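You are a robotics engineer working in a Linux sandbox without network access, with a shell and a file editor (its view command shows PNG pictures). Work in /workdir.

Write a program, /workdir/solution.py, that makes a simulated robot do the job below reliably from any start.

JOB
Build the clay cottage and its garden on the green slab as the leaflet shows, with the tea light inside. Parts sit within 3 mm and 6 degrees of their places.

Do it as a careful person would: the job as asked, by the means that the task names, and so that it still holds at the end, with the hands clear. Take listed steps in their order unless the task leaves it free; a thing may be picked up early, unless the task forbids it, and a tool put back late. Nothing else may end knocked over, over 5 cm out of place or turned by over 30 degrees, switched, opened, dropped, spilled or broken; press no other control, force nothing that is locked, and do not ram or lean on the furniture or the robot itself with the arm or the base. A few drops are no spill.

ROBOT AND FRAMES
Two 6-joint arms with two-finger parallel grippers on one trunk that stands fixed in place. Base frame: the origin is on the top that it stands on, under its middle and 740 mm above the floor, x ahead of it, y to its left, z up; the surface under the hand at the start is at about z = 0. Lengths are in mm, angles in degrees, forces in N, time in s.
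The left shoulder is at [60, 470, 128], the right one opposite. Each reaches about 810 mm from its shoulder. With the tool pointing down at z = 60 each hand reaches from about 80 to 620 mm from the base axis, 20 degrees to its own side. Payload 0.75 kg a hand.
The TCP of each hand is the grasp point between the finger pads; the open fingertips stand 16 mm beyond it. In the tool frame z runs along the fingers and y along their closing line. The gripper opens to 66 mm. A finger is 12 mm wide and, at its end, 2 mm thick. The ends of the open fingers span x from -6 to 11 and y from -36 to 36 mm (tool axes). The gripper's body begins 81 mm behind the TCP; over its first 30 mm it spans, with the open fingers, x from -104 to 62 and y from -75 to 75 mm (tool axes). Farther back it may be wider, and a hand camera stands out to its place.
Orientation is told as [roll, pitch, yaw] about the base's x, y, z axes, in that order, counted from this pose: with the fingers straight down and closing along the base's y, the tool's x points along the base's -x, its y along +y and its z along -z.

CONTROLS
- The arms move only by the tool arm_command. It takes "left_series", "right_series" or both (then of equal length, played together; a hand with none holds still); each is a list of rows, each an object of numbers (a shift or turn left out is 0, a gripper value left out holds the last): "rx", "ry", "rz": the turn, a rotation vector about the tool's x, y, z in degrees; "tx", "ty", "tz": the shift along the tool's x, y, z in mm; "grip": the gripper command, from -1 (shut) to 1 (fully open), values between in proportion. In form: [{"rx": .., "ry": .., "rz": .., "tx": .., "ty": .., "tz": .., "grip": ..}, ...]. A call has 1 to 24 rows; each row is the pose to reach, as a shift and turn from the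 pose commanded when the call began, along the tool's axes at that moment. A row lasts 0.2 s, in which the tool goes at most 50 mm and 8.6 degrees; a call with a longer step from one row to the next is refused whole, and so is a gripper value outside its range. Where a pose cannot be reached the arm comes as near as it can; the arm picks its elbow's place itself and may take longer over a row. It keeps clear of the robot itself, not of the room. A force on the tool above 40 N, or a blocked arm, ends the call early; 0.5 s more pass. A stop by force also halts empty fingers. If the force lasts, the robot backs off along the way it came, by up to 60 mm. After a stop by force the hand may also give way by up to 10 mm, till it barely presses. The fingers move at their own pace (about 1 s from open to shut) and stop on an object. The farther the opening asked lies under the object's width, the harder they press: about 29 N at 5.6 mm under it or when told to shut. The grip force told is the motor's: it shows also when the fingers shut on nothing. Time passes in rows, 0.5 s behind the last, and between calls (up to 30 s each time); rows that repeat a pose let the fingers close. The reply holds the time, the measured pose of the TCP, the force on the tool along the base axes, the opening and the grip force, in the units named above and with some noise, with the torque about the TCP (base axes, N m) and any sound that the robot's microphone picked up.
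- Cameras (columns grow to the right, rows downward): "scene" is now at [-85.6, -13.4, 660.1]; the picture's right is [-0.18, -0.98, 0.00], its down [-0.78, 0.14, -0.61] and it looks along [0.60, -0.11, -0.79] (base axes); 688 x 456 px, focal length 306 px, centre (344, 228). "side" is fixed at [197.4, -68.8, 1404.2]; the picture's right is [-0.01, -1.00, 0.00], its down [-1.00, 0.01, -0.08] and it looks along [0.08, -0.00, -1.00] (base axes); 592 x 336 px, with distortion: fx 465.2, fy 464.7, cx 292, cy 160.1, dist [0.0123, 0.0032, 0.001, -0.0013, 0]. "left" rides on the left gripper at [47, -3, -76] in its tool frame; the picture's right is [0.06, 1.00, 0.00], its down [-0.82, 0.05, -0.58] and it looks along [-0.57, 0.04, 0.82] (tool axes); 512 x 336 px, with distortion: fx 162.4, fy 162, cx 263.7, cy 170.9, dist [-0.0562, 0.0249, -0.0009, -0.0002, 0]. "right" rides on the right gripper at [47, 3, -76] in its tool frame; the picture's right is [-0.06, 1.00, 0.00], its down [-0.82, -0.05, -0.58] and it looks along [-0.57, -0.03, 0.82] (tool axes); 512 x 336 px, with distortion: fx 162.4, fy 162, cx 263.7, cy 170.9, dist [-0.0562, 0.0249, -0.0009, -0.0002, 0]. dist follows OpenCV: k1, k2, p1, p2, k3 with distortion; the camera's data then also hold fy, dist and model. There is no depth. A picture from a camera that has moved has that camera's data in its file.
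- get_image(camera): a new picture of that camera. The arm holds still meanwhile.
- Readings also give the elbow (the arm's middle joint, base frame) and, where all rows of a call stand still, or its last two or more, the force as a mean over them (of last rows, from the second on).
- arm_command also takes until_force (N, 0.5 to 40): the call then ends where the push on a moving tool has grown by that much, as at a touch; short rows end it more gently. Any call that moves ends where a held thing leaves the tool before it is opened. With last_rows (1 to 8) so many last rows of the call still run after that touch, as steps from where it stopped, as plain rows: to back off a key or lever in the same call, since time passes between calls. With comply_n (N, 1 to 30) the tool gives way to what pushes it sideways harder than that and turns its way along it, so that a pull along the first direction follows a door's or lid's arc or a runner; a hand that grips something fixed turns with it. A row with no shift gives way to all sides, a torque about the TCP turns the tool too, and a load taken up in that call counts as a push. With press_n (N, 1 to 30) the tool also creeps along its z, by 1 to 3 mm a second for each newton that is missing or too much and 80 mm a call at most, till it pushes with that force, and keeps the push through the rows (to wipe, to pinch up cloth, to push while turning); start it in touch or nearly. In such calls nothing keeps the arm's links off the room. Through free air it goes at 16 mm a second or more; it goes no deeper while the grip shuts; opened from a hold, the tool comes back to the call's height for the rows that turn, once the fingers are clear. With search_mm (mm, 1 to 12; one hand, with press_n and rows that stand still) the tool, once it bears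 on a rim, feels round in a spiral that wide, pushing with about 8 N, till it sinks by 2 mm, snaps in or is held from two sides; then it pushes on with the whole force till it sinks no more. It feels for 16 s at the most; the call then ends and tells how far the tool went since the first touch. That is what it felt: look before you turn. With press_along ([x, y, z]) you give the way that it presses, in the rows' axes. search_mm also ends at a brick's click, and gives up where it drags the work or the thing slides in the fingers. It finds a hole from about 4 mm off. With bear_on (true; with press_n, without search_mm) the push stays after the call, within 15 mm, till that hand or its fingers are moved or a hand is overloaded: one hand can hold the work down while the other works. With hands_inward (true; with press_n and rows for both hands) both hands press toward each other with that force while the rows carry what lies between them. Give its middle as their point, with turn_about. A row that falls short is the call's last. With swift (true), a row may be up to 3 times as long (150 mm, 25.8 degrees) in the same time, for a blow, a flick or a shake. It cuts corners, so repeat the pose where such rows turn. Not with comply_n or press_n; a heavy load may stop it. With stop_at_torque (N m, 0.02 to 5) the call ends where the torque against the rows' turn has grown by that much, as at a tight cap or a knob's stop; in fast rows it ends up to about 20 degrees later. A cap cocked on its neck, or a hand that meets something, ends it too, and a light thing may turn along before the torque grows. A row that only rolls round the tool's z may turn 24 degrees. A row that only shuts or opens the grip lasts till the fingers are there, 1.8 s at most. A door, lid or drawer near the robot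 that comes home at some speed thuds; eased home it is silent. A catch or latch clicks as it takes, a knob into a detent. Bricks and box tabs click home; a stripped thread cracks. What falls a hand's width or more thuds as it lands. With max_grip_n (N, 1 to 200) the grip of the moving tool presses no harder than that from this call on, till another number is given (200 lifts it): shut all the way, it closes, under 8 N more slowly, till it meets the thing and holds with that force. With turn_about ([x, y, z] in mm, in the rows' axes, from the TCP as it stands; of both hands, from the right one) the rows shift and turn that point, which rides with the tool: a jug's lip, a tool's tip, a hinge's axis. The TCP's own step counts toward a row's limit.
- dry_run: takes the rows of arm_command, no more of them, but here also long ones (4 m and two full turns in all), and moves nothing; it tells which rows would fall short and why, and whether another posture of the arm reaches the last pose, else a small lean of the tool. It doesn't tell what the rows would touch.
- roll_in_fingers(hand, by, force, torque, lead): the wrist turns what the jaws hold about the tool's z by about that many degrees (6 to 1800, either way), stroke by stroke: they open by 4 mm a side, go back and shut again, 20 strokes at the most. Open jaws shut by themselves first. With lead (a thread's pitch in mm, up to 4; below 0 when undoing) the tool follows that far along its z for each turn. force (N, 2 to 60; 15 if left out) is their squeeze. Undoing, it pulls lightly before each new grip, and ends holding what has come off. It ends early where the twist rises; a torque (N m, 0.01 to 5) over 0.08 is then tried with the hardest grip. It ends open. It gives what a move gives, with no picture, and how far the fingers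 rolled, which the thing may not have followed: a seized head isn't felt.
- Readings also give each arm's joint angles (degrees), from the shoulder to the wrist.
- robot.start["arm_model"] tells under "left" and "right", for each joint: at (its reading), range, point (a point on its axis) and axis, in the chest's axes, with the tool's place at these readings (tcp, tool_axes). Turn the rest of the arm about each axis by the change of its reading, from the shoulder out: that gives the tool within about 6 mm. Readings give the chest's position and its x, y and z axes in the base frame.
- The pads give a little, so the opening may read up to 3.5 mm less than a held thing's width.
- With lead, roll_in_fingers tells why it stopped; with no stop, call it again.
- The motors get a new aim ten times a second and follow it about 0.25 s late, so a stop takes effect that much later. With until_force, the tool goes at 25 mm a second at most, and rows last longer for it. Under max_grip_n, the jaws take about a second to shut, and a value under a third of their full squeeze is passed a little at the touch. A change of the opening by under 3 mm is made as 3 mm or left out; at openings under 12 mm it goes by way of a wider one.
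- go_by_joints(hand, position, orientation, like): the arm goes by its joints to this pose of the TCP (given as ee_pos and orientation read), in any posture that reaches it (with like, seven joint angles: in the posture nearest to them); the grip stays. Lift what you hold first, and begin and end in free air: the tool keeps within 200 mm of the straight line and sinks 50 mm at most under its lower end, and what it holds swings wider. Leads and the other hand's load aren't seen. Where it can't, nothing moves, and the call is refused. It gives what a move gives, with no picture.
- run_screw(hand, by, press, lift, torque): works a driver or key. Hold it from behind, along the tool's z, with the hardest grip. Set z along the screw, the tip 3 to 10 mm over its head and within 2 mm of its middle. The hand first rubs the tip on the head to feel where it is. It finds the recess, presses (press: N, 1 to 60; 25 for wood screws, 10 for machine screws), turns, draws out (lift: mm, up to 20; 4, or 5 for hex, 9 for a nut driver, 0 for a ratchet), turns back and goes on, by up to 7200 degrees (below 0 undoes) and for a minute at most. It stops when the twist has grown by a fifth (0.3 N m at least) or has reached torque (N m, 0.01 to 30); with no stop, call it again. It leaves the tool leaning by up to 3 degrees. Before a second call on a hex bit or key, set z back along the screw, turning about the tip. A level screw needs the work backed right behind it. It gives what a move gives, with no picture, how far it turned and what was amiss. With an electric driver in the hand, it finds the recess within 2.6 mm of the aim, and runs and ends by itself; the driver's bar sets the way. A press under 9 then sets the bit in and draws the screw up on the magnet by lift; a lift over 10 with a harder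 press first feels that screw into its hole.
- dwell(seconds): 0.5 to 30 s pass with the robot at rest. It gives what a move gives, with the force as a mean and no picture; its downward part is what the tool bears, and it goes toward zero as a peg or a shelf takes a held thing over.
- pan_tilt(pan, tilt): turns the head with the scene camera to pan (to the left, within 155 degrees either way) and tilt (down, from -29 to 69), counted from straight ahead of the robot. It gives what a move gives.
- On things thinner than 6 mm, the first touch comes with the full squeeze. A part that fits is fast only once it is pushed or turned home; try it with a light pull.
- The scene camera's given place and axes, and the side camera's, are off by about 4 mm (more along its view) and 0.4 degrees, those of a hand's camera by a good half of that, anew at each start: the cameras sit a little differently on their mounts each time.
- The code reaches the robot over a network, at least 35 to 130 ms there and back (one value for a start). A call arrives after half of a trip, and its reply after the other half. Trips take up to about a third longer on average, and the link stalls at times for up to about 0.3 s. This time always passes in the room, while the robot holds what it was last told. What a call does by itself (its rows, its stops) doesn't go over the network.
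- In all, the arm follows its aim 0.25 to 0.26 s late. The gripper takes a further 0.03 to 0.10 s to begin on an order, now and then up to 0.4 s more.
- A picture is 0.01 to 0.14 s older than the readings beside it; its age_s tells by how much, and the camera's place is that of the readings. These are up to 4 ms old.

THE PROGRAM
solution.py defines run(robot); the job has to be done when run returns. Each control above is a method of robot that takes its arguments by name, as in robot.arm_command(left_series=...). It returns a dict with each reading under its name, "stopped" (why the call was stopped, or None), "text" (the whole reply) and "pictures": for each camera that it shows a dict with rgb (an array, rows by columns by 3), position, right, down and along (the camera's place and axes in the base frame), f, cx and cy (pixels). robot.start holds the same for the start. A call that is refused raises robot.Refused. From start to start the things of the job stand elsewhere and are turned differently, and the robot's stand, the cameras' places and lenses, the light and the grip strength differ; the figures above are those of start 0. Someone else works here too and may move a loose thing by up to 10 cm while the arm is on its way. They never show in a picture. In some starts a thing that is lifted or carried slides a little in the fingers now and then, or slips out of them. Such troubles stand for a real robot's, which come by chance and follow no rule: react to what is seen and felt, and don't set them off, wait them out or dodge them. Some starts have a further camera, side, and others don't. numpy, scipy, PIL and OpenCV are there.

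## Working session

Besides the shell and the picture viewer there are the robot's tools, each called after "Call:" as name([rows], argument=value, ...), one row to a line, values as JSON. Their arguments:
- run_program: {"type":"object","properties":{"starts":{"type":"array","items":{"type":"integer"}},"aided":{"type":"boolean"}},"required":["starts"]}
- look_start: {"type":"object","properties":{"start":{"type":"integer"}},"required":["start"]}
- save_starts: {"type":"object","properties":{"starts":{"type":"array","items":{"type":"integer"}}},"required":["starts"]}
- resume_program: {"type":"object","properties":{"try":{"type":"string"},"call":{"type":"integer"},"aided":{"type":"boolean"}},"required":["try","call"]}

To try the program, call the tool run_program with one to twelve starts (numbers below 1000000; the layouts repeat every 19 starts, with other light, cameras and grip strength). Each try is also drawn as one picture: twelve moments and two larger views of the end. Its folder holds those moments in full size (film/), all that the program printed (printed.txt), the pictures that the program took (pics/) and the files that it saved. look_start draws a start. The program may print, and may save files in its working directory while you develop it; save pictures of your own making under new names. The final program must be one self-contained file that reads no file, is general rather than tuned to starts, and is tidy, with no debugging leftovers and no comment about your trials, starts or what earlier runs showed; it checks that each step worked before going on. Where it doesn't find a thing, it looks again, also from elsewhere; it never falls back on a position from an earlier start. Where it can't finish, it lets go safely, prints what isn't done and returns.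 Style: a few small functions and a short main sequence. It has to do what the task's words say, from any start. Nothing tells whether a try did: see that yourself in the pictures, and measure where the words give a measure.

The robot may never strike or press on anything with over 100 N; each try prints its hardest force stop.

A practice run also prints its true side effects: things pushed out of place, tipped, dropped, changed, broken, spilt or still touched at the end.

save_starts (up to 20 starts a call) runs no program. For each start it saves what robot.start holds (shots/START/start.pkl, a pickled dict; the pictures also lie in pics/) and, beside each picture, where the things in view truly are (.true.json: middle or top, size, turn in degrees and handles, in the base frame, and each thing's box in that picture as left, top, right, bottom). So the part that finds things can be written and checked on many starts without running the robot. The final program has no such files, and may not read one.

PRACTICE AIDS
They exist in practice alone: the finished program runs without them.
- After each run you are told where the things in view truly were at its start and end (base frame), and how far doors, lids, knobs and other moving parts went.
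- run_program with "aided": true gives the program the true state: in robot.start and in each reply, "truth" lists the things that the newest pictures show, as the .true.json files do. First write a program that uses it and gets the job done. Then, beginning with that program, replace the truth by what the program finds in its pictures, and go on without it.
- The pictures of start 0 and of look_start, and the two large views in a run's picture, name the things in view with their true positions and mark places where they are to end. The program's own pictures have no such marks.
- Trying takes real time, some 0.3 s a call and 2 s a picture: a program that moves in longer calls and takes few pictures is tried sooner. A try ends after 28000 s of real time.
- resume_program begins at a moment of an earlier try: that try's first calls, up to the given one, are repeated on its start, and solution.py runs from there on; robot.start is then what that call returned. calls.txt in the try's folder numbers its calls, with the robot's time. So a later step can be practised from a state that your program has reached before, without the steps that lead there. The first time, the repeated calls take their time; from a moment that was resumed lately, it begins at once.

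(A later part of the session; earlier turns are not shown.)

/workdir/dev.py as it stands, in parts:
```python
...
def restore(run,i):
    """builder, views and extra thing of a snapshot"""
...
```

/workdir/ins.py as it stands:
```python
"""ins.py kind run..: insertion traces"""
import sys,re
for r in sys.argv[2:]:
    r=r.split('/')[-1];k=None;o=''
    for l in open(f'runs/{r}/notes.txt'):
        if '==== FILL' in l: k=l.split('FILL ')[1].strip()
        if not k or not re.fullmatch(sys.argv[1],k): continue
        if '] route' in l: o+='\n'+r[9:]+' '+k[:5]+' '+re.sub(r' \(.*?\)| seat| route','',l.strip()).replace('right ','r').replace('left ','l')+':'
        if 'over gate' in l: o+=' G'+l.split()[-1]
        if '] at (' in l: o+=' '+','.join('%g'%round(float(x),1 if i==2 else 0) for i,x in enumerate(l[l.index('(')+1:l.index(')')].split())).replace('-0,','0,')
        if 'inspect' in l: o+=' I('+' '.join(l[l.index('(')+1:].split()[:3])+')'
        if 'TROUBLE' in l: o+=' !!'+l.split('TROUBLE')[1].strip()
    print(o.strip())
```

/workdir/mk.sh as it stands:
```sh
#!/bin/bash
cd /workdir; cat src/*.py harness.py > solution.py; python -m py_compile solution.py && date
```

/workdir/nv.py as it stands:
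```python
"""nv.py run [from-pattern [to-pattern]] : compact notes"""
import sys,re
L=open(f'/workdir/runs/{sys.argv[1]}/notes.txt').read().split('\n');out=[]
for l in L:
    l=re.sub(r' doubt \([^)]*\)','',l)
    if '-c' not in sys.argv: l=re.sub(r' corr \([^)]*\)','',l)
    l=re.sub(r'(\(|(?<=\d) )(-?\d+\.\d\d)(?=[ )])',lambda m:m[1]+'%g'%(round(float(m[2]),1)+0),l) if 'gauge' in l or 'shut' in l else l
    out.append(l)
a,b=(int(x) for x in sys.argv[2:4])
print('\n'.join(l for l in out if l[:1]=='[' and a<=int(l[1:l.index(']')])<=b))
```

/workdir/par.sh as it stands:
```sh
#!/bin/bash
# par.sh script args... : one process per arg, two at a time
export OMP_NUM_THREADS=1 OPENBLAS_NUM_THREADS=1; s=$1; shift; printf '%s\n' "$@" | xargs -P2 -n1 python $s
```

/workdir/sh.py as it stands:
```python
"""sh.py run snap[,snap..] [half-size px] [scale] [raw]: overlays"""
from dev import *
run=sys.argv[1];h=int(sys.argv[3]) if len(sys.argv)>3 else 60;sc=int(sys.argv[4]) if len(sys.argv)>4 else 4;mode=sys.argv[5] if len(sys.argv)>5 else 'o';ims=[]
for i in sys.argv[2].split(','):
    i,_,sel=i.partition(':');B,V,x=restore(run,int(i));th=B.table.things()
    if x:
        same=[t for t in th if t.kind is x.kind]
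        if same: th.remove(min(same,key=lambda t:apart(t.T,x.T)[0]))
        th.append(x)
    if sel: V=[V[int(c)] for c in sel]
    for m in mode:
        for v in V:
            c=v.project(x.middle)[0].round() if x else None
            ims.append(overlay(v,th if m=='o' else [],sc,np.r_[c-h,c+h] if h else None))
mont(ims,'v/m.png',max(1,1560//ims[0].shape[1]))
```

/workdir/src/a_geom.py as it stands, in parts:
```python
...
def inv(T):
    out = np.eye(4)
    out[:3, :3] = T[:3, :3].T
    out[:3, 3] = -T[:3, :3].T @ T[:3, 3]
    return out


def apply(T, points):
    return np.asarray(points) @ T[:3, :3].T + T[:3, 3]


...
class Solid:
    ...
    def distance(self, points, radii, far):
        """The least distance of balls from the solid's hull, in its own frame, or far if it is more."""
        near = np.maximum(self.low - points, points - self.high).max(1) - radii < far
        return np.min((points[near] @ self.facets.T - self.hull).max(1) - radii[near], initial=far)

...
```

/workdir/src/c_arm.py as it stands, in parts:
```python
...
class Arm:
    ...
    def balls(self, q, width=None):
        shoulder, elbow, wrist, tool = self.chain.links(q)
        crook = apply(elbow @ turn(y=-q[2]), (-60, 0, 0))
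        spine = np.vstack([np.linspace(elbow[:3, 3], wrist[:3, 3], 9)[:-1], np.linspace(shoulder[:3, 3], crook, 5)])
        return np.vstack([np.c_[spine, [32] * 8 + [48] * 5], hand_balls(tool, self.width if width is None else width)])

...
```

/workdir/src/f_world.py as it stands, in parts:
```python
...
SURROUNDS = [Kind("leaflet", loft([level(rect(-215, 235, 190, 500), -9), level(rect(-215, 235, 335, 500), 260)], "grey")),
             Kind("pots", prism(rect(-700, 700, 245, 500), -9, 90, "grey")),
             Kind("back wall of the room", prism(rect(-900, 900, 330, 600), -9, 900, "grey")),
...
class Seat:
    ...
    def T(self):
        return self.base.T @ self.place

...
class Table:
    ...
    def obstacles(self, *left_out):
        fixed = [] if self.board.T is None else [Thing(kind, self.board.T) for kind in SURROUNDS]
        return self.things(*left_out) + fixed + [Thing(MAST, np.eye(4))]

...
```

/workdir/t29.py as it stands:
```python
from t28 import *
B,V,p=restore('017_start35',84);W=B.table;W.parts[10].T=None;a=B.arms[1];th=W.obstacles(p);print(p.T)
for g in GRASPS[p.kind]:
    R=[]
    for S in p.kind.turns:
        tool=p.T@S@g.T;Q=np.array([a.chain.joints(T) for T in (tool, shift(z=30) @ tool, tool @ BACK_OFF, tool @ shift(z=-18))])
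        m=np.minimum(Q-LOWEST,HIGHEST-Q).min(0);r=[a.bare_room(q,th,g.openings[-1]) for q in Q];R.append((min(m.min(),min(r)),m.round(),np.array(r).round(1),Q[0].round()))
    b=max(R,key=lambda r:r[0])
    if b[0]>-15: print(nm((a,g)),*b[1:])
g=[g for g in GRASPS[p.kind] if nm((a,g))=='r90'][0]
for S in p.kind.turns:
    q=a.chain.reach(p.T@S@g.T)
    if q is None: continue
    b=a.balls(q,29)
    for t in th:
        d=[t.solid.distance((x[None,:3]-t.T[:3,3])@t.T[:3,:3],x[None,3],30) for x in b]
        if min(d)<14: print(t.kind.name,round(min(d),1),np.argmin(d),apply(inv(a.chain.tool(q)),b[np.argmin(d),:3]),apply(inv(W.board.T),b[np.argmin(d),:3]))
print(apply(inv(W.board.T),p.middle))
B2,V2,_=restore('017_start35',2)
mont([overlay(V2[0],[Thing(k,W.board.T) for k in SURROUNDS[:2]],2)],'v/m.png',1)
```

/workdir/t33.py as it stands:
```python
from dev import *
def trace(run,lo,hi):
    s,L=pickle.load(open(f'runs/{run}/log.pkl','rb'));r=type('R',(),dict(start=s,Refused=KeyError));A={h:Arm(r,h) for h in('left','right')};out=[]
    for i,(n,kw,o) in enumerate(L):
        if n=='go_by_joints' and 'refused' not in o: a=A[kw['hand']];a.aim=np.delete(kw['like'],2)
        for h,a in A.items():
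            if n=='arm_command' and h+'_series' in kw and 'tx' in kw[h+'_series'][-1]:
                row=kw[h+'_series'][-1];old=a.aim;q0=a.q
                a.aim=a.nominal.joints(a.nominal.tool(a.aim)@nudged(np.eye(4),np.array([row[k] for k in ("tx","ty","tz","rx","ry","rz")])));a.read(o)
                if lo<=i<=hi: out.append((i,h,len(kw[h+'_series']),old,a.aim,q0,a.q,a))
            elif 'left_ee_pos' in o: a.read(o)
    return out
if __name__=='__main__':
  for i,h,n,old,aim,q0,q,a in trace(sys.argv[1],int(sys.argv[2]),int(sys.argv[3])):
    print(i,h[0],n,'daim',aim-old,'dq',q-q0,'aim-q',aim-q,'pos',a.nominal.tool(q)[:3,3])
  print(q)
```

View /workdir/v/m.png

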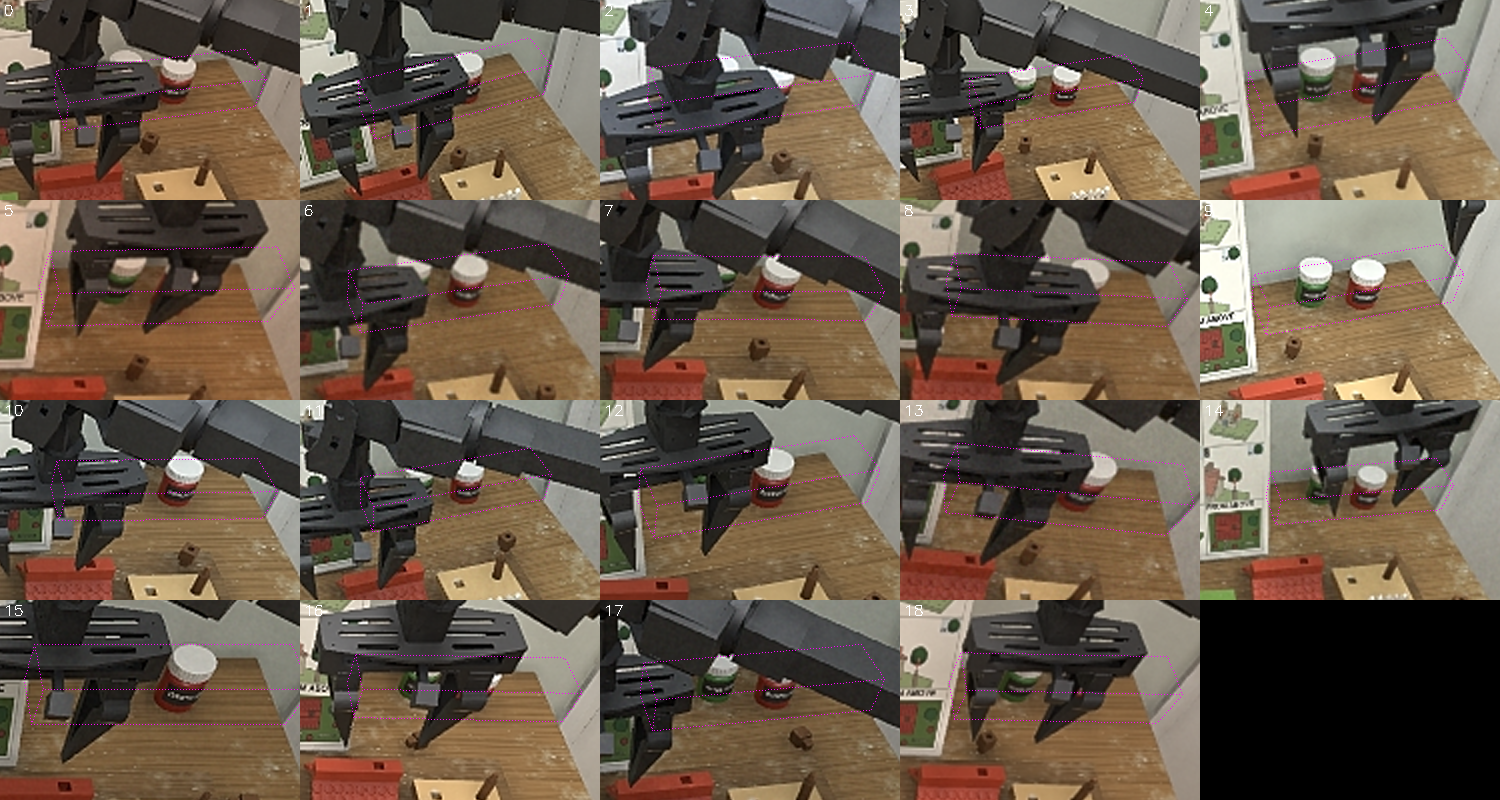

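```bash
cd /workdir && sed -i 's/prism(rect(-700, 700, 245, 500), -9, 90, "grey")/prism(rect(-700, 700, 255, 500), -9, 55, "grey")/' src/f_world.py && python t29.py 2>&1| grep ^r && time ./par.sh t17.py $(seq 0 18)
```

```text
r-60 [31. 18. 26. 88. 29. 49.] [-0.2 12.4  9.6  1.1] [   3.   47.   61.   32.   82. -114.]
r-45 [27. 11. 19. 76. 20. 45.] [-9.1  1.1 -5.6 -8.4] [  -1.   54.   55.   44.   91. -118.]
r70 [35. 20. 30. 97. 34. 91.] [-2.9 17.  17.2  8.4] [ 6. 45. 63. 23. 78. 71.]
r-80 [ 40.  23.  33. 107.  38.  61.] [ 4.  21.5 23.8 15.2] [  11.   42.   66.   13.   73. -102.]
r-100 [ 49.  24.  36. 112.  41.  75.] [ 4.1 27.  23.7 20.7] [ 19.  41.  69.  -8.  70. -87.]
r-65 [33. 20. 28. 93. 31. 52.] [ 1.1 16.5 15.4  6.8] [   5.   45.   62.   27.   80. -111.]
r-90 [ 45.  25.  35. 117.  40.  68.] [ 7.7 26.  29.9 21.4] [ 15.  40.  68.   3.  71. -95.]
r-115 [54. 23. 36. 96. 39. 86.] [ 4.   9.4 10.3  2.3] [ 24.  42.  69. -24.  73. -75.]
r80 [ 39.  23.  32. 107.  38.  85.] [ 4.  21.  23.3 14.5] [10. 42. 66. 13. 74. 77.]
r100 [ 48.  24.  36. 112.  41.  71.] [ 4.1 26.7 30.  20.7] [18. 41. 68. -8. 70. 92.]
r65 [33. 19. 27. 93. 31. 93.] [-11.9  15.4  14.7   1.6] [ 4. 46. 62. 27. 80. 68.]
r90 [ 44.  24.  34. 117.  40.  79.] [ 7.7 25.6 29.6 21. ] [14. 41. 67.  3. 72. 84.]
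r115 [54. 23. 36. 96. 39. 59.] [ 6.  13.1  9.8  6. ] [ 24.  42.  69. -24.  73. 104.]
r120 [57. 22. 35. 91. 37. 54.] [-8.6  5.5 13.   1.8] [ 27.  43.  68. -29.  75. 109.]
r140 [63. 15. 31. 73. 28. 44.] [-12.7   1.5   8.3  -2.8] [ 33.  50.  65. -47.  84. 119.]
r-120 [58. 21. 35. 91. 37. 90.] [-8.6  5.7 13.2  1.6] [ 28.  44.  68. -29.  75. -70.]
0 te:l15 do:l15 ba:l30 do:l15 ga:l30 ga:l15 ro:r30 ch:r30 tr:r15 cr:r15 fe:r15 to:r30 to:r15 to:r30 15s
1 te:r15 do:l15 ba:l15 do:l15 ga:l30 ga:l15 ro:r30 ch:r15 tr:r15 cr:r15 fe:r15 to:r30 to:r15 to:r30 15s
3 te:l0 do:l15 do:l15 ba:l15 ga:l15 ga:l15 ro:r15_l15 ch:r30 tr:r30 cr:r40 fe:r0 to:r-80>l15(8s) to:r15 to:r15 21s
2 te:r15 do:l15 ba:l15 do:l15 ga:l30 ga:l15 ro:r30 ch:r30 tr:r15 cr:r15 fe:r15 to:l30 to:r120>l15 to:r15 21s
5 te:r0 do:l15 ba:l15 do:l15 ga:l40 ga:l15 ro:r15 ch:r15 tr:r15 cr:r15 fe:r15 to:r15 to:r15 to:r15 16s
6 te:r0 do:l15 ba:l15 do:l15 ga:l40 ga:l15 ro:r15 ch:r30 tr:r40 cr:r50 fe:r40@-14>l50@-14 to:l30 to:r15_r65 to:r30 22s
4 te:r0 do:l30 ba:l15 do:l15 ga:l70 ga:l15 ro:r15 ch:r30 tr:r30 cr:r40 fe:r40@-14>l50@-14 to:r15>l120>r-80>l15(28s) to:r15_r65 to:r-15 49s
7 te:l0 do:l15 ba:l30 do:l15 ga:l30 ga:l15 ro:r30 ch:r30 tr:r15 cr:r15 fe:r15 to:l30 to:r30 to:r15 19s
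8 do:l30 te:r15 do:l30 ba:l30 ga:r70 ga:l30 ro:r15 ch:r15 tr:r30 cr:r40 fe:r40@-14>l50@-14 to:l30 to:r50 to:r15 22s
9 te:r0 do:r30 ba:l30 do:l30 ga:r50 ga:r40 ro:r15 ch:r30 tr:r30 cr:r30 fe:r50@-14>l40@-14 to:l30 to:r70_r30 to:r-30 27s
10 te:l15 do:l15 do:l15 ba:l15 ga:l30 ga:l15 ro:r30 ch:r30 tr:r15 cr:r15 fe:r15 to:r30 to:r15 to:r50 17s
11 te:r15 do:l15 ba:l15 do:l15 ga:l30 ga:l15 ro:r30 ch:r15 tr:r15 cr:r15 fe:r15 to:r30 to:r15 to:r-15 17s
12 te:r0 do:l30 ba:l50@-29>r40 do:l30 ga:l40 ga:l30 ro:r30 ch:r15 tr:r15 cr:r15 fe:r15 to:l30 to:r0_l15 to:r0 27s
13 te:l0 do:l15 do:l15 ba:l15 ga:l30 ga:l15 ro:r45 ch:r30 tr:r15 cr:r15 fe:r15 to:r30 to:r15 to:r15 18s
14 te:r0 do:l15 ba:l30 do:l30 ga:l50 ga:l30 ro:r30 ch:r15 tr:r15 cr:r15 fe:r15 to:r15 to:r30 to:r15 16s
15 te:r15 do:l15 do:l15 ba:l15 ga:l30 ga:l15 ro:r30 ch:r70 tr:r15 cr:r15 fe:r15 to:r15 to:r15 to:r15 18s
16 te:l0 do:l15 ba:l15 do:l15 ga:l30 ga:l15 ro:r30 ch:r60 tr:r15 cr:r15 fe:r15 to:r30 to:r15 to:r15 16s
17 te:r15 do:l15 ba:l40 do:l15 ga:l40 ga:l30 ro:r30 ch:r90 tr:r15 cr:r15 fe:r30 to:l15 to:l50 to:r30 17s
18 te:r0 do:r30 ba:r70 do:r50 ga:l40 ga:l30 ro:r15 ch:r15 tr:r15 cr:r15 fe:r15 to:l30 to:r50_l15 to:r0 16s
real	3m24.205s
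user	6m35.998s
sys	0m1.259s
```

```bash
cd /workdir && time ./par.sh mock.py 4 16; grep -c "over gate" mock/4/notes.txt mock/16/notes.txt; grep -E "TROUBLE|MOCK|drift|Trace" mock/{4,16}/notes.txt | head -20; tail -3 mock/4/notes.txt
```

```text
The cottage and its garden are built.
16 [731] real 205.51 cpu 204.18 rss 306 arm_command (388 20.1) go_by_joints (30 0.2) pan_tilt (1 0) get_image (244 20.1) dwell (68 0) unfilled: [] hits 4
The cottage and its garden are built.
4 [853] real 253.01 cpu 251.82 rss 288 arm_command (471 24) go_by_joints (32 0.2) pan_tilt (1 0) get_image (274 22.8) dwell (75 0) unfilled: [] hits 1
mock/4/notes.txt:21
mock/16/notes.txt:19
mock/4/notes.txt:[396] MOCK HIT right roof -4.68
mock/16/notes.txt:[377] MOCK HIT right roof -1.58
mock/16/notes.txt:[377] MOCK HIT right roof -1.58
mock/16/notes.txt:[378] MOCK HIT right roof -1.58
mock/16/notes.txt:[401] MOCK HIT right roof -5.04
[853] review toadstool (-0.1 -0.07 0.09 -0.06 0.32 0) 59.83 (0.8 0.72 0.83 0.81 0.45 0.86)
[853] review toadstool (0.13 -0.03 -0.22 -0.19 -0.22 0) 24.48 (0.45 0.79 0.81 0.45 0.84 0.45) #143
[853] real 253.01 cpu 251.82 rss 288 arm_command (471 24) go_by_joints (32 0.2) pan_tilt (1 0) get_image (274 22.8) dwell (75 0)
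real	4m13.577s
user	7m36.118s
sys	0m0.970s
```

```bash
cd /workdir && ./mk.sh
```

```text
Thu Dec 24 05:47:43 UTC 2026
```

Call:
run_program(starts=[40,42,54,56], aided=true)

```text
start 40: the program ran to its end; ended at 1410 s after 766 calls; force stops 0; side effects: none; picture: runs/018_start40/film.png
truly, at the start (base frame, mm): green clay garden slab middle [361.0, 0.0, 19.0], turned -90.0 degrees; battery tea light middle [195.0, -28.0, 23.0], turned 31.0 degrees; cottage back wall middle [476.0, 230.0, 46.0], turned -90.0 degrees; cottage doorway wall middle [421.0, 230.0, 46.0], turned -90.0 degrees; blue clay door middle [256.0, 230.0, 42.0], turned -90.0 degrees; cottage gable wall middle [366.0, 230.0, 57.0], turned -90.0 degrees; cottage gable wall middle [311.0, 230.0, 57.0], turned -90.0 degrees; red clay roof middle [456.0, -210.0, 41.0], turned -90.0 degrees; square clay chimney middle [512.0, -384.0, 25.0], turned 18.0 degrees; clay tree trunk middle [446.0, -385.0, 44.0], turned -90.0 degrees; clay tree crown middle [341.0, -200.0, 30.0], turned -90.0 degrees; white clay fence middle [381.0, -355.0, 36.0], turned -90.0 degrees; red clay toadstool middle [249.0, -127.0, 27.0], turned -9.0 degrees; red clay toadstool middle [188.0, -256.0, 18.0], turned -130.0 degrees; red clay toadstool middle [228.0, -206.0, 26.0], turned 136.0 degrees; slab rack middle [371.0, 230.0, 18.0], turned -90.0 degrees
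truly, at the end (base frame, mm): green clay garden slab middle [361.0, 0.0, 19.0], turned -90.0 degrees; battery tea light middle [380.0, 30.0, 40.0], turned 89.0 degrees; cottage back wall middle [411.0, 30.0, 49.0], turned -90.0 degrees; cottage doorway wall middle [347.0, 30.0, 49.0], turned -90.0 degrees; blue clay door middle [347.0, 44.0, 40.0], turned -90.0 degrees; cottage gable wall middle [379.0, -13.0, 71.0], turned 0.0 degrees; cottage gable wall middle [379.0, 73.0, 71.0], turned 0.0 degrees; red clay roof middle [379.0, 30.0, 103.0], turned -90.0 degrees; square clay chimney middle [379.0, 4.0, 139.0], turned -179.0 degrees; clay tree trunk middle [396.0, -77.0, 46.0], turned 31.0 degrees; clay tree crown middle [397.0, -78.0, 84.0], turned -135.0 degrees; white clay fence middle [303.0, -57.0, 38.0], turned -90.0 degrees; red clay toadstool middle [306.0, 88.0, 35.0], turned 53.0 degrees; red clay toadstool middle [343.0, -88.0, 35.0], turned 69.0 degrees; red clay toadstool middle [294.0, 3.0, 35.0], turned -85.0 degrees; garden pieces block middle [360.0, -355.0, 18.0], turned -90.0 degrees
The cottage and its garden are built.

start 42: the program ran to its end; ended at 1555 s after 823 calls; force stops 0; side effects: none; picture: runs/018_start42/film.png
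truly, at the start (base frame, mm): green clay garden slab middle [385.0, 11.0, 19.0], turned 100.0 degrees; battery tea light middle [116.0, -192.0, 17.0], turned -58.0 degrees; cottage back wall middle [476.0, 230.0, 46.0], turned -90.0 degrees; cottage doorway wall middle [421.0, 230.0, 46.0], turned -90.0 degrees; blue clay door middle [256.0, 230.0, 42.0], turned -90.0 degrees; cottage gable wall middle [366.0, 230.0, 57.0], turned -90.0 degrees; cottage gable wall middle [311.0, 230.0, 57.0], turned -90.0 degrees; red clay roof middle [456.0, -210.0, 41.0], turned -90.0 degrees; square clay chimney middle [555.0, -301.0, 16.0], turned 64.0 degrees; clay tree trunk middle [446.0, -385.0, 44.0], turned -90.0 degrees; clay tree crown middle [341.0, -200.0, 30.0], turned -90.0 degrees; white clay fence middle [381.0, -355.0, 36.0], turned -90.0 degrees; red clay toadstool middle [171.0, -326.0, 18.0], turned 80.0 degrees; red clay toadstool middle [195.0, -441.0, 18.0], turned -145.0 degrees; red clay toadstool middle [199.0, -392.0, 18.0], turned -147.0 degrees; slab rack middle [371.0, 230.0, 18.0], turned -90.0 degrees
truly, at the end (base frame, mm): green clay garden slab middle [385.0, 11.0, 19.0], turned 100.0 degrees; battery tea light middle [372.0, -22.0, 40.0], turned -134.0 degrees; cottage back wall middle [341.0, -27.0, 49.0], turned -80.0 degrees; cottage doorway wall middle [404.0, -16.0, 49.0], turned 100.0 degrees; blue clay door middle [407.0, -30.0, 40.0], turned -81.0 degrees; cottage gable wall middle [381.0, -65.0, 71.0], turned 10.0 degrees; cottage gable wall middle [366.0, 20.0, 71.0], turned 10.0 degrees; red clay roof middle [373.0, -22.0, 103.0], turned 100.0 degrees; square clay chimney middle [369.0, 4.0, 139.0], turned -170.0 degrees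; clay tree trunk middle [336.0, 81.0, 46.0], turned -20.0 degrees; clay tree crown middle [333.0, 78.0, 84.0], turned 170.0 degrees; white clay fence middle [433.0, 78.0, 38.0], turned 100.0 degrees; red clay toadstool middle [388.0, 101.0, 35.0], turned 157.0 degrees; red clay toadstool middle [195.0, -441.0, 18.0], turned -145.0 degrees; red clay toadstool middle [199.0, -392.0, 18.0], turned -147.0 degrees; garden pieces block middle [360.0, -355.0, 18.0], turned -90.0 degrees
Trying again: no grasp brings the toadstool to its place.
Trying again: no grasp brings the toadstool to its place.
Trying again: no grasp brings the toadstool to its place.
Trying again: no grasp brings the toadstool to its place.
Trying again: no grasp brings the toadstool to its place.
Trying again: no grasp brings the toadstool to its place.
Trying again: no grasp brings the toadstool to its place.
Trying again: no grasp brings the toadstool to its place.
Trying again: no grasp brings the toadstool to its place.
Trying again: no grasp brings the toadstool to its place.
Stopping: the toadstool could not be put in its place.
Not done: toadstool, toadstool.

start 54: the program ran to its end; ended at 1673 s after 846 calls; force stops 0; side effects: none; picture: runs/018_start54/film.png
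truly, at the start (base frame, mm): green clay garden slab middle [361.0, 0.0, 19.0], turned -90.0 degrees; battery tea light middle [239.0, 11.0, 26.0], turned 11.0 degrees; cottage back wall middle [476.0, 230.0, 46.0], turned -90.0 degrees; cottage doorway wall middle [421.0, 230.0, 46.0], turned -90.0 degrees; blue clay door middle [256.0, 230.0, 42.0], turned -90.0 degrees; cottage gable wall middle [366.0, 230.0, 57.0], turned -90.0 degrees; cottage gable wall middle [311.0, 230.0, 57.0], turned -90.0 degrees; red clay roof middle [456.0, -210.0, 41.0], turned -90.0 degrees; square clay chimney middle [568.0, -325.0, 10.0], turned -91.0 degrees; clay tree trunk middle [446.0, -385.0, 44.0], turned -90.0 degrees; clay tree crown middle [341.0, -200.0, 30.0], turned -90.0 degrees; white clay fence middle [381.0, -355.0, 36.0], turned -90.0 degrees; red clay toadstool middle [172.0, -202.0, 18.0], turned 35.0 degrees; red clay toadstool middle [253.0, -221.0, 27.0], turned -173.0 degrees; red clay toadstool middle [170.0, -321.0, 18.0], turned -50.0 degrees; slab rack middle [371.0, 230.0, 18.0], turned -90.0 degrees
truly, at the end (base frame, mm): green clay garden slab middle [361.0, 0.0, 19.0], turned -90.0 degrees; battery tea light middle [380.0, 30.0, 40.0], turned 26.0 degrees; cottage back wall middle [411.0, 30.0, 49.0], turned -90.0 degrees; cottage doorway wall middle [347.0, 30.0, 49.0], turned -90.0 degrees; blue clay door middle [347.0, 44.0, 40.0], turned -90.0 degrees; cottage gable wall middle [380.0, -14.0, 71.0], turned 0.0 degrees; cottage gable wall middle [380.0, 73.0, 71.0], turned 0.0 degrees; red clay roof middle [380.0, 30.0, 103.0], turned -90.0 degrees; square clay chimney middle [380.0, 4.0, 139.0], turned 90.0 degrees; clay tree trunk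 middle [396.0, -78.0, 46.0], turned 15.0 degrees; clay tree crown middle [396.0, -78.0, 84.0], turned -134.0 degrees; white clay fence middle [303.0, -58.0, 38.0], turned 90.0 degrees; red clay toadstool middle [295.0, 3.0, 35.0], turned -148.0 degrees; red clay toadstool middle [306.0, 88.0, 35.0], turned 69.0 degrees; red clay toadstool middle [343.0, -88.0, 35.0], turned 166.0 degrees; garden pieces block middle [361.0, -355.0, 18.0], turned -90.0 degrees
Trying again: the roof is not where it was seen.
Trying again: the chimney is not where it was seen.
Trying again: the chimney is not to be seen.
The cottage and its garden are built.

start 56: the program ran to its end; ended at 1650 s after 870 calls; force stops 0; side effects: none; picture: runs/018_start56/film.png
truly, at the start (base frame, mm): green clay garden slab middle [363.0, -51.0, 19.0], turned -173.0 degrees; battery tea light middle [73.0, -134.0, 17.0], turned -115.0 degrees; cottage back wall middle [426.0, 180.0, 46.0], turned -90.0 degrees; cottage doorway wall middle [371.0, 180.0, 46.0], turned -90.0 degrees; blue clay door middle [206.0, 180.0, 42.0], turned -90.0 degrees; cottage gable wall middle [316.0, 180.0, 57.0], turned -90.0 degrees; cottage gable wall middle [261.0, 180.0, 57.0], turned -90.0 degrees; red clay roof middle [406.0, -260.0, 41.0], turned -90.0 degrees; square clay chimney middle [511.0, -326.0, 16.0], turned 113.0 degrees; clay tree trunk middle [396.0, -435.0, 44.0], turned -90.0 degrees; clay tree crown middle [291.0, -250.0, 30.0], turned -90.0 degrees; white clay fence middle [331.0, -405.0, 36.0], turned -90.0 degrees; red clay toadstool middle [142.0, -138.0, 18.0], turned -118.0 degrees; red clay toadstool middle [137.0, -288.0, 9.0], turned -101.0 degrees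; red clay toadstool middle [276.0, -405.0, 33.0], turned -90.0 degrees; slab rack middle [321.0, 180.0, 18.0], turned -90.0 degrees
truly, at the end (base frame, mm): green clay garden slab middle [364.0, -50.0, 19.0], turned -173.0 degrees; battery tea light middle [396.0, -64.0, 40.0], turned -125.0 degrees; cottage back wall middle [400.0, -96.0, 49.0], turned -173.0 degrees; cottage doorway wall middle [392.0, -33.0, 49.0], turned -173.0 degrees; blue clay door middle [406.0, -30.0, 40.0], turned -173.0 degrees; cottage gable wall middle [439.0, -59.0, 71.0], turned -83.0 degrees; cottage gable wall middle [354.0, -70.0, 71.0], turned -83.0 degrees; red clay roof middle [396.0, -64.0, 103.0], turned -173.0 degrees; square clay chimney middle [370.0, -67.0, 139.0], turned 7.0 degrees; clay tree trunk middle [290.0, -94.0, 46.0], turned -38.0 degrees; clay tree crown middle [290.0, -94.0, 84.0], turned 172.0 degrees; white clay fence middle [300.0, 1.0, 38.0], turned 7.0 degrees; red clay toadstool middle [444.0, 15.0, 35.0], turned -92.0 degrees; red clay toadstool middle [358.0, 17.0, 35.0], turned 29.0 degrees; red clay toadstool middle [274.0, -42.0, 35.0], turned 5.0 degrees; garden pieces block middle [310.0, -405.0, 18.0], turned -90.0 degrees
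The cottage and its garden are built.
```

```bash
cd /workdir; python ev.py runs/018*; python mv.py runs/018*; python ins.py '.*' runs/018* | cut -c1-230; tail -qn1 runs/018*/notes.txt; grep -h "drift\|TEXT\|no plain\|REFUSED" runs/018*/notes.txt
```

```text
018_start40 do:0.0/0 te:1.0/0 do:0.0/0 ba:0.0/0 ga:0.5/0 ga:0.5/0 ro:0.0/0 ch:0.0/1 tr:1.0/0 cr:1.0/0 fe:1.0/0 to:0.8/0 to:0.8/0 to:0.7/0 | slab moved [0. 0.] 0.0 calls 766
018_start42 do:0.6/0 te:0.6/0 do:0.1/0 ba:0.2/0 ga:1.5/0 ga:1.3/0 ro:0.6/0 ch:1.0/0 tr:1.2/6!! cr:5.5/6!! fe:1.0/0 to:1.0/0 to:483.3/0!! to:414.5/0!! | slab moved [0. 0.] 0.0 calls 823
018_start54 do:0.0/0 te:1.0/0 do:0.0/0 ba:0.0/0 ga:1.1/0 ga:1.5/0 ro:1.0/0 ch:1.0/0 tr:0.1/0 cr:0.1/0 fe:0.2/0 to:0.7/0 to:1.2/0 to:0.8/0 | slab moved [0. 0.] 0.0 calls 846
018_start56 do:0.7/0 te:0.2/0 do:0.6/0 ba:0.1/0 ga:0.6/0 ga:1.0/0 ro:0.2/0 ch:0.4/0 tr:0.9/0 cr:0.9/0 fe:0.8/0 to:1.2/0 to:1.1/0 to:1.0/0 | slab moved [1. 1.] 0.0 calls 870
018_start40 
018_start42 [440-443] chimney: gable wall [1 2 1] 1; [444-446] chimney: gable wall [0 1 1] 5; [444-446] chimney: clay roof [ 0  3 -1] 1; [450-452] chimney: clay roof [ 0 -3  0] 0; [453-455] chimney: gable wall [ 1 -2 -1] 1; [453-455] chimney: gable wall [ 0 -2 -1] 1; [453-455] chimney: clay roof [ 0 -2  0] 0; [698-702] toadstool: tree trunk [-2 -3  0] 9; [698-702] toadstool: tree crown [-8 -8  0] 9; [703-706] toadstool: tree trunk [1 1 0] 6; [703-706] toadstool: tree crown [3 3 0] 6
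018_start54 
018_start56 
40 tea l [99] l0: G6 1,0,0.7 0,0,1.1 0,-1,1 I(0.49 -0.53 0.65)
40 door [143] l15: G16 0,1,12.6 1,0,11.6 G5 0,0,0.9 0,0,0.4 0,0,0.2 I(0.44 -0.04 0.33)
40 back  [193] l15: G11 0,0,5.9 0,-1,6.1 0,0,-0.1 I(-0.34 -0.11 -0.17)
40 doorw [235] l15: G49 0,0,44.1 0,0,44.1 G11 0,0,6.1 0,0,6.2 0,0,-0.6 I(0.08 0.4 -0.66)
40 gable [282] l30: G51 -2,0,46.9 -2,0,46.8 G20 0,1,14.4 0,0,14.7 0,-1,-0.3 I(0.29 -0.98 -0.3)
40 gable [328] l15: G51 -1,0,47.3 -1,0,47.4 G20 0,0,14.4 0,0,14.8 0,-1,-0.2 I(0.38 -0.57 -0.35)
40 roof [374] r30: G40 0,0,36 -1,0,36.2 G6 0,2,3.3 -1,0,0.5 -1,0,0.9 I(-0.44 0.08 -0.39)
40 chimn [422] r30: G12 0,0,7.1 0,0,6.7 0,0,0.5 I(-0.48 -0.14 0.82)
40 trunk [476] r15: G14 3,-2,13.5 0,0,8.7 0,0,-1.2 I(0.61 0.14 -0.31)
40 crown [519] r15: G14 -1,-1,8.7 0,0,8.7 1,-1,-0.5 I(0.79 -0.44 -0.42)
40 fence [557] r15: G12 3,-1,11.4 1,0,5.9 1,0,0.1 I(0.73 0.28 0.05)
40 toads [598] l30: G12 0,0,8.4 -1,0,9.1 0,-1,-0.2 I(0.4 -0.9 -0.1)
40 toads [639] r120 > l15: G12 0,1,6.6 0,0,6.4 -1,0,-0.3 I(0.1 0.3 -0.5)
40 toads [702] r15: G12 2,3,11.6 0,-1,5.1 2,0,-0.6 I(-0.8 0.6 0)
42 tea l [82] r0: G6 0,0,1.9 0,0,1.7 0,0,1 I(-0.07 -0.4 0.63)
42 door [124] l15: G16 0,1,11.7 0,0,11.3 G5 1,0,0.3 0,0,0.7 1,0,0.5 I(0.14 0.22 0.38)
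42 back  [172] l15: G11 0,0,5.1 0,-1,4.4 0,0,-0.1 I(0.13 0.25 -0.02)
42 doorw [218] l15: G49 1,1,42.6 1,1,43 G11 0,0,4.6 0,0,4.8 0,0,-0 I(-0.12 -0.06 0.19)
42 gable [269] l60: G51 -1,0,47.8 1,1,46.4 G20 0,0,14.1 0,0,14.9 0,0,-0.2 I(0.52 0.18 -0.48)
42 gable [320] l15: G51 0,0,46.3 1,0,46.3 G20 0,1,14.6 0,1,15 0,-1,-0.6 I(0.24 -0.77 -0.53)
42 roof [369] r15: G40 0,-1,37.1 1,0,34.8 G6 1,-1,6.8 1,-1,0.6 1,-1,1 I(0.69 -0.51 -0.53)
42 chimn [422] r30: G12 1,0,12.5 0,0,6.5 0,0,0.8 I(-0.47 -0.42 0.9)
42 trunk [475] r30: G14 -1,0,8.6 0,0,8.9 1,0,-0.3 I(0.45 0.39 -0.33)
42 crown [517] r40: G14 -1,0,8 0,0,8.2 1,0,-0.5 I(1.1 0.2 -0.7)
42 fence [558] r40 > l50: G12 0,0,9.6 0,0,5.3 0,1,0.1 I(0.06 0.19 0.1)
42 toads [620] r15 > l120 > r-80 > l15: G12 0,1,7.1 0,0,7.1 15,0,1.9 0,-1,0.1 I(0.1 -0.2 -0.3) !!no grasp brings the toadstool to its place !!no grasp brings the toadstool to its place !!no grasp brings the toadstool to its place 
54 tea l [86] l0: G6 0,0,0.7 0,0,0.2 1,0,0.9 I(0.67 0.05 0.86)
54 door [126] l15: G16 0,0,10.5 1,0,9.5 G5 0,0,0.9 1,0,0.5 0,0,0.2 I(-0.06 0.36 0.31)
54 back  [174] l15: G11 0,1,9.3 1,0,4.7 0,0,-0.2 I(-0.03 -0.05 -0.14)
54 doorw [219] l15: G49 -1,2,45.8 1,0,43.2 G11 0,1,9.4 1,0,4.5 1,0,-0.2 I(0.61 0.28 0.17)
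54 gable [268] l30: G51 0,-1,46.6 0,-1,46.6 G20 0,0,15.5 0,-1,15.8 1,-1,-0.5 I(0.7 -1.6 -0.2)
54 gable [317] l15: G51 0,-1,47.7 0,-1,47.7 G20 -1,0,14.6 -1,-1,14.8 0,-1,-0.3 I(0.08 -0.66 -0.44) !!the roof is not where it was seen
54 roof [374] r30: G40 0,0,32.4 1,-1,32.8 G6 0,1,0.2 1,-1,0.4 -1,0,-0.1 I(-0.33 0.32 -0.5)
54 chimn [422] r-80: G12 -1,0,8.4 -1,1,7.3 0,1,0.8 I(0.2 0.3 1.1) !!the chimney is not where it was seen !!the chimney is not to be seen
54 trunk [565] r15: G14 3,0,13.2 0,0,13.2 G14 0,-1,8 0,0,8.3 -3,0,-0.4 I(0.33 0.13 -0.55)
54 crown [611] r15: G14 1,-1,13.4 2,1,13.7 G14 -1,0,5.8 -1,2,6 0,0,-0.3 I(-0.13 0.2 -0.45)
54 fence [657] r15: G12 1,-1,8.5 0,-1,7.9 0,0,-0.1 I(0.53 0.23 0.03)
54 toads [700] r30: G12 0,0,6.9 1,1,7.2 2,1,-0.5 I(0.2 1.1 -0.4)
54 toads [742] r15: G12 -1,0,7.4 0,-1,8.1 0,0,-0.3 I(0.7 0.15 -0.15)
54 toads [783] r15: G12 0,0,7 -1,0,7.6 0,0,-0.1 I(-0.15 0.49 -0.6)
56 tea l [88] r0: G6 0,0,2.3 0,0,3 1,0,1.4 1,0,1.2 1,0,1.2 I(0.6 0.1 0.7)
56 door [133] r30: G16 -1,0,9.9 0,0,10 G5 0,0,0.9 -1,0,0.6 0,0,0.4 I(0.06 0.06 0.4)
56 back  [186] r70: G11 1,2,10.2 1,2,10.7 G11 1,1,10.3 2,2,10.4 G11 2,0,9.9 3,0,10.5 G11 2,2,10.1 6,0,8.1 8,0,5.5 8,0,6 9,0,5.6 I(9.8 0 5.8)
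56 back  [264] r15: G11 2,2,11.4 0,0,3.5 1,0,-0.2 I(0.09 -0.16 -0.02)
56 doorw [305] r50: G49 0,0,44.1 0,0,44.5 G11 -1,0,8.2 0,0,3.6 0,0,-0.1 I(-0.4 -0.01 -0.17)
56 gable [354] l40: G51 0,1,47.9 -1,0,44.9 G20 0,1,14.2 0,0,14.7 1,1,-0.3 I(0.88 0.54 -0.09)
56 gable [398] l30: G51 -1,0,44.6 -1,-1,44.8 G20 -1,1,14.8 -1,0,15.3 1,1,-0.2 I(0.72 0.98 -0.19)
56 roof [447] r15: G40 0,-1,35 0,-1,35.2 G6 0,0,1.4 0,0,1.7 0,0,0.2 I(0.41 0.31 0.07)
56 chimn [495] r15: G12 0,0,6.8 0,0,6.8 1,1,1 I(1.2 2.1 1.3)
56 trunk [540] r15: G14 0,0,10 0,0,9.5 0,0,-0.7 I(0.07 -0.06 -0.02)
56 crown [580] r15: G14 0,0,8.6 0,0,8.6 2,1,-0.5 I(0.66 0.43 -0.4)
56 fence [621] r15: G12 0,0,7.8 0,0,7.7 0,0,-0.3 I(0.34 0.09 -0.14)
56 toads [664] l30: G12 -1,0,6.4 -1,0,6.7 0,1,-0.4 I(-1.1 -0.4 -0.2)
56 toads [707] r60 l15: G12 0,0,7.7 -1,0,8 1,0,-0.4 I(0.86 0.1 -0.46)
56 toads [751] l15: G12 -1,1,7.3 -1,0,7.8 -5,-1,0.6 I(-5.2 0 0.7)
56 toads [801] r0: G12 2,0,11.5 0,0,5.9 0,0,1.9 0,0,-0.5 I(0 -0.09 -0.11)
[766] real 1990.83 cpu 220.41 rss 273 arm_command (403 1340.9) go_by_joints (30 24.2) pan_tilt (1 0.97) get_image (259 302.4) dwell (73 77.8)
[823] real 2145.54 cpu 254.06 rss 272 arm_command (444 1469.7) go_by_joints (36 26.8) pan_tilt (1 0.96) get_image (262 291.6) dwell (80 78)
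[846] real 2217.52 cpu 250.92 rss 277 arm_command (441 1484.5) go_by_joints (33 29.1) pan_tilt (1 1.1) get_image (279 328.7) dwell (92 96.5)
[870] real 2294.16 cpu 247.46 rss 294 arm_command (459 1568) go_by_joints (34 24.8) pan_tilt (1 0.97) get_image (298 343.1) dwell (78 82.7)
[402] drift (0 1.2 0)
[449] drift (0 1.8 0)
[452] drift (0 1.2 0)
[455] drift (0 1.2 0)
[402] drift (-0.2 1.3 0)
[448] drift (-0.6 3.1 0)
[451] drift (-0.5 2.9 0)
[454] drift (-0.3 1.7 0)
```

```bash
cd /workdir && python nv.py 018_start42 685 716 | grep -v "stand merit" | cut -c1-200; cat > t32.py <<'E'
from t28 import *
for i in map(int,sys.argv[2].split(',')):
    B,V,p=restore(sys.argv[1],i);W=B.table
    for arm in B.arms:
        b=arm.balls(arm.q)
        for t in W.obstacles(arm.held):
            d=[t.solid.distance((x[None,:3]-t.T[:3,3])@t.T[:3,:3],x[None,3],30) for x in b]
            if min(d)<25: print(i,arm.name,t.kind.name,round(min(d),1),np.argmin(d),apply(inv(arm.tool),b[np.argmin(d),:3]))
E
python t33.py 018_start42 690 712
```

```text
[690] gauge slip (0.9 0.9 0.8 -1 0.6 0.2) merit 0.57 off (-0.7 -2.3 25 0.8 0.6 0) #116
[691] over gate 12
[693] gauge slip (-0.1 -0.4 0.1 0.7 0 -0.3) merit 0.51 off (0.4 -2.7 15.8 -0.6 0 0) #117
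[694] at (0.2 0.6 7.1)
[696] gauge slip (0.2 -0.1 0 0.3 0.6 -0.1) merit 0.58 off (0.1 -0.5 7.1 -0.3 0.6 0) #118
[696] at (0.1 -0.5 7.1)
[699] gauge slip (-15.1 -0.4 1.6 0.8 -30.1 0.2) merit 0.35 off (14.9 0.2 1.9 -0.5 -30.1 0) #119
[699] at (14.9 0.2 1.9)
[704] gauge slip (3.5 -0.1 -1.9 -0.2 3.7 0) merit 0.36 off (-0.5 -1.2 0.1 0.2 3.3 0) #120
[704] at (-0.5 -1.2 0.1)
[708] inspect 0.63 (0.1 -0.2 -0.3 -1 -0.6 0) #121
[716] refresh sl88 ra92 bl92 ba28 do27 ga40 ga40 do45 ro78 tr45 fe54 cr37 te45 ch30 to71 to46 to69 #122
[716] ==== FILL toadstool
690 l 4 daim [-0.18  1.34 -0.8   0.51 -0.13 -0.58] dq [-0.11  1.08 -0.01  0.56 -0.32 -0.64] aim-q [-0.1   0.06 -1.6   0.19  0.6   0.28] pos [386.4  98.2  74.1]
693 l 8 daim [ 0.04  0.08  2.41  0.26 -2.54 -1.  ] dq [-0.01  0.65  0.6   0.25 -1.61 -0.65] aim-q [-0.06 -0.51  0.21  0.2  -0.34 -0.08] pos [387.8  96.7  65.6]
696 l 6 daim [-0.34  0.6   0.93  0.77 -1.44 -1.13] dq [-0.36  0.47  0.88  0.89 -1.52 -0.91] aim-q [-0.04 -0.38  0.26  0.08 -0.25 -0.3 ] pos [389.1  96.7  57.9]
699 l 22 daim [  5.17  -3.16   1.3  -12.47  -3.02   9.23] dq [  5.26  -1.86   1.68 -12.03  -3.06   8.78] aim-q [-0.13 -1.69 -0.12 -0.36 -0.21  0.15] pos [382.7  94.   57.1]
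700 l 22 daim [  5.35   0.9    0.84 -13.36  -0.82   9.94] dq [  5.39  -0.3    0.8  -13.18  -0.8   10.05] aim-q [-0.17 -0.49 -0.09 -0.54 -0.23  0.04] pos [378.6  92.3  55.3]
701 l 12 daim [ 2.45  0.98  0.18 -6.16  0.73  4.62] dq [ 2.34  0.47  0.19 -6.24  0.52  4.35] aim-q [-0.06  0.02 -0.09 -0.46 -0.02  0.31] pos [377.8  93.1  53.2]
705 l 7 daim [ 1.09 -3.99 -4.3   0.74  6.02 -0.64] dq [ 1.03 -2.58 -2.77  0.48  5.18 -0.42] aim-q [ 0.16 -1.57 -1.67  0.13  0.86 -0.22] pos [371.7  90.1  87.2]
708 r 22 daim [-20.95 -65.71  56.83 -57.51  -4.45  89.17] dq [-20.6  -65.33  56.1  -56.8   -4.03  89.27] aim-q [-0.24 -0.89 -0.15 -0.22 -0.34  0.09] pos [ 371.7 -410.5  259.2]
709 r 4 daim [-2.08 -6.4   5.7  -5.67 -0.44  8.83] dq [-2.47 -6.66  5.89 -5.46 -0.58  8.29] aim-q [ 0.15 -0.63 -0.34 -0.43 -0.2   0.63] pos [ 344.7 -445.4  259.5]
711 l 22 daim [-42.08 -39.58  24.45  10.06   9.51  69.64] dq [-41.88 -39.65  23.25   9.97   9.61  69.25] aim-q [-0.04 -1.37 -0.08  0.13  0.54  0.18] pos [381.  400.6 242.7]
712 l 6 daim [-8.48 -7.93  4.61  2.03  2.08 14.06] dq [-8.31 -8.32  4.73  2.14  2.36 13.99] aim-q [-0.22 -0.98 -0.2   0.03  0.27  0.25] pos [346.2 444.  258.6]
[  5.11 -19.86 105.08   0.12  84.88  -0.1 ]
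```

```bash
cd /workdir && python sh.py 018_start42 118,119,120 60 3 ro; python t32.py 018_start42 119,120
```

```text
119 left slab 8.0 91 [  7.85 -12.12  15.  ]
119 left fence 10.3 69 [ 12.05  18.65 -14.  ]
119 left crown 21.7 116 [ -6.95 -20.45 -22.  ]
120 left slab 8.1 88 [ -0.48 -12.12  15.  ]
120 left doorway wall 22.2 78 [-10.28  24.73 -41.  ]
120 left gable 23.5 40 [ -8.  27. -70.]
120 left roof 1.5 28 [ -9.  49. -92.]
120 left trunk 19.1 124 [-10.27 -24.72 -41.  ]
120 left fence 23.7 65 [11.03 17.08 -7.  ]
120 left crown -3.9 124 [-10.27 -24.72 -41.  ]
120 left chimney 11.0 29 [ -9.  63. -92.]
```

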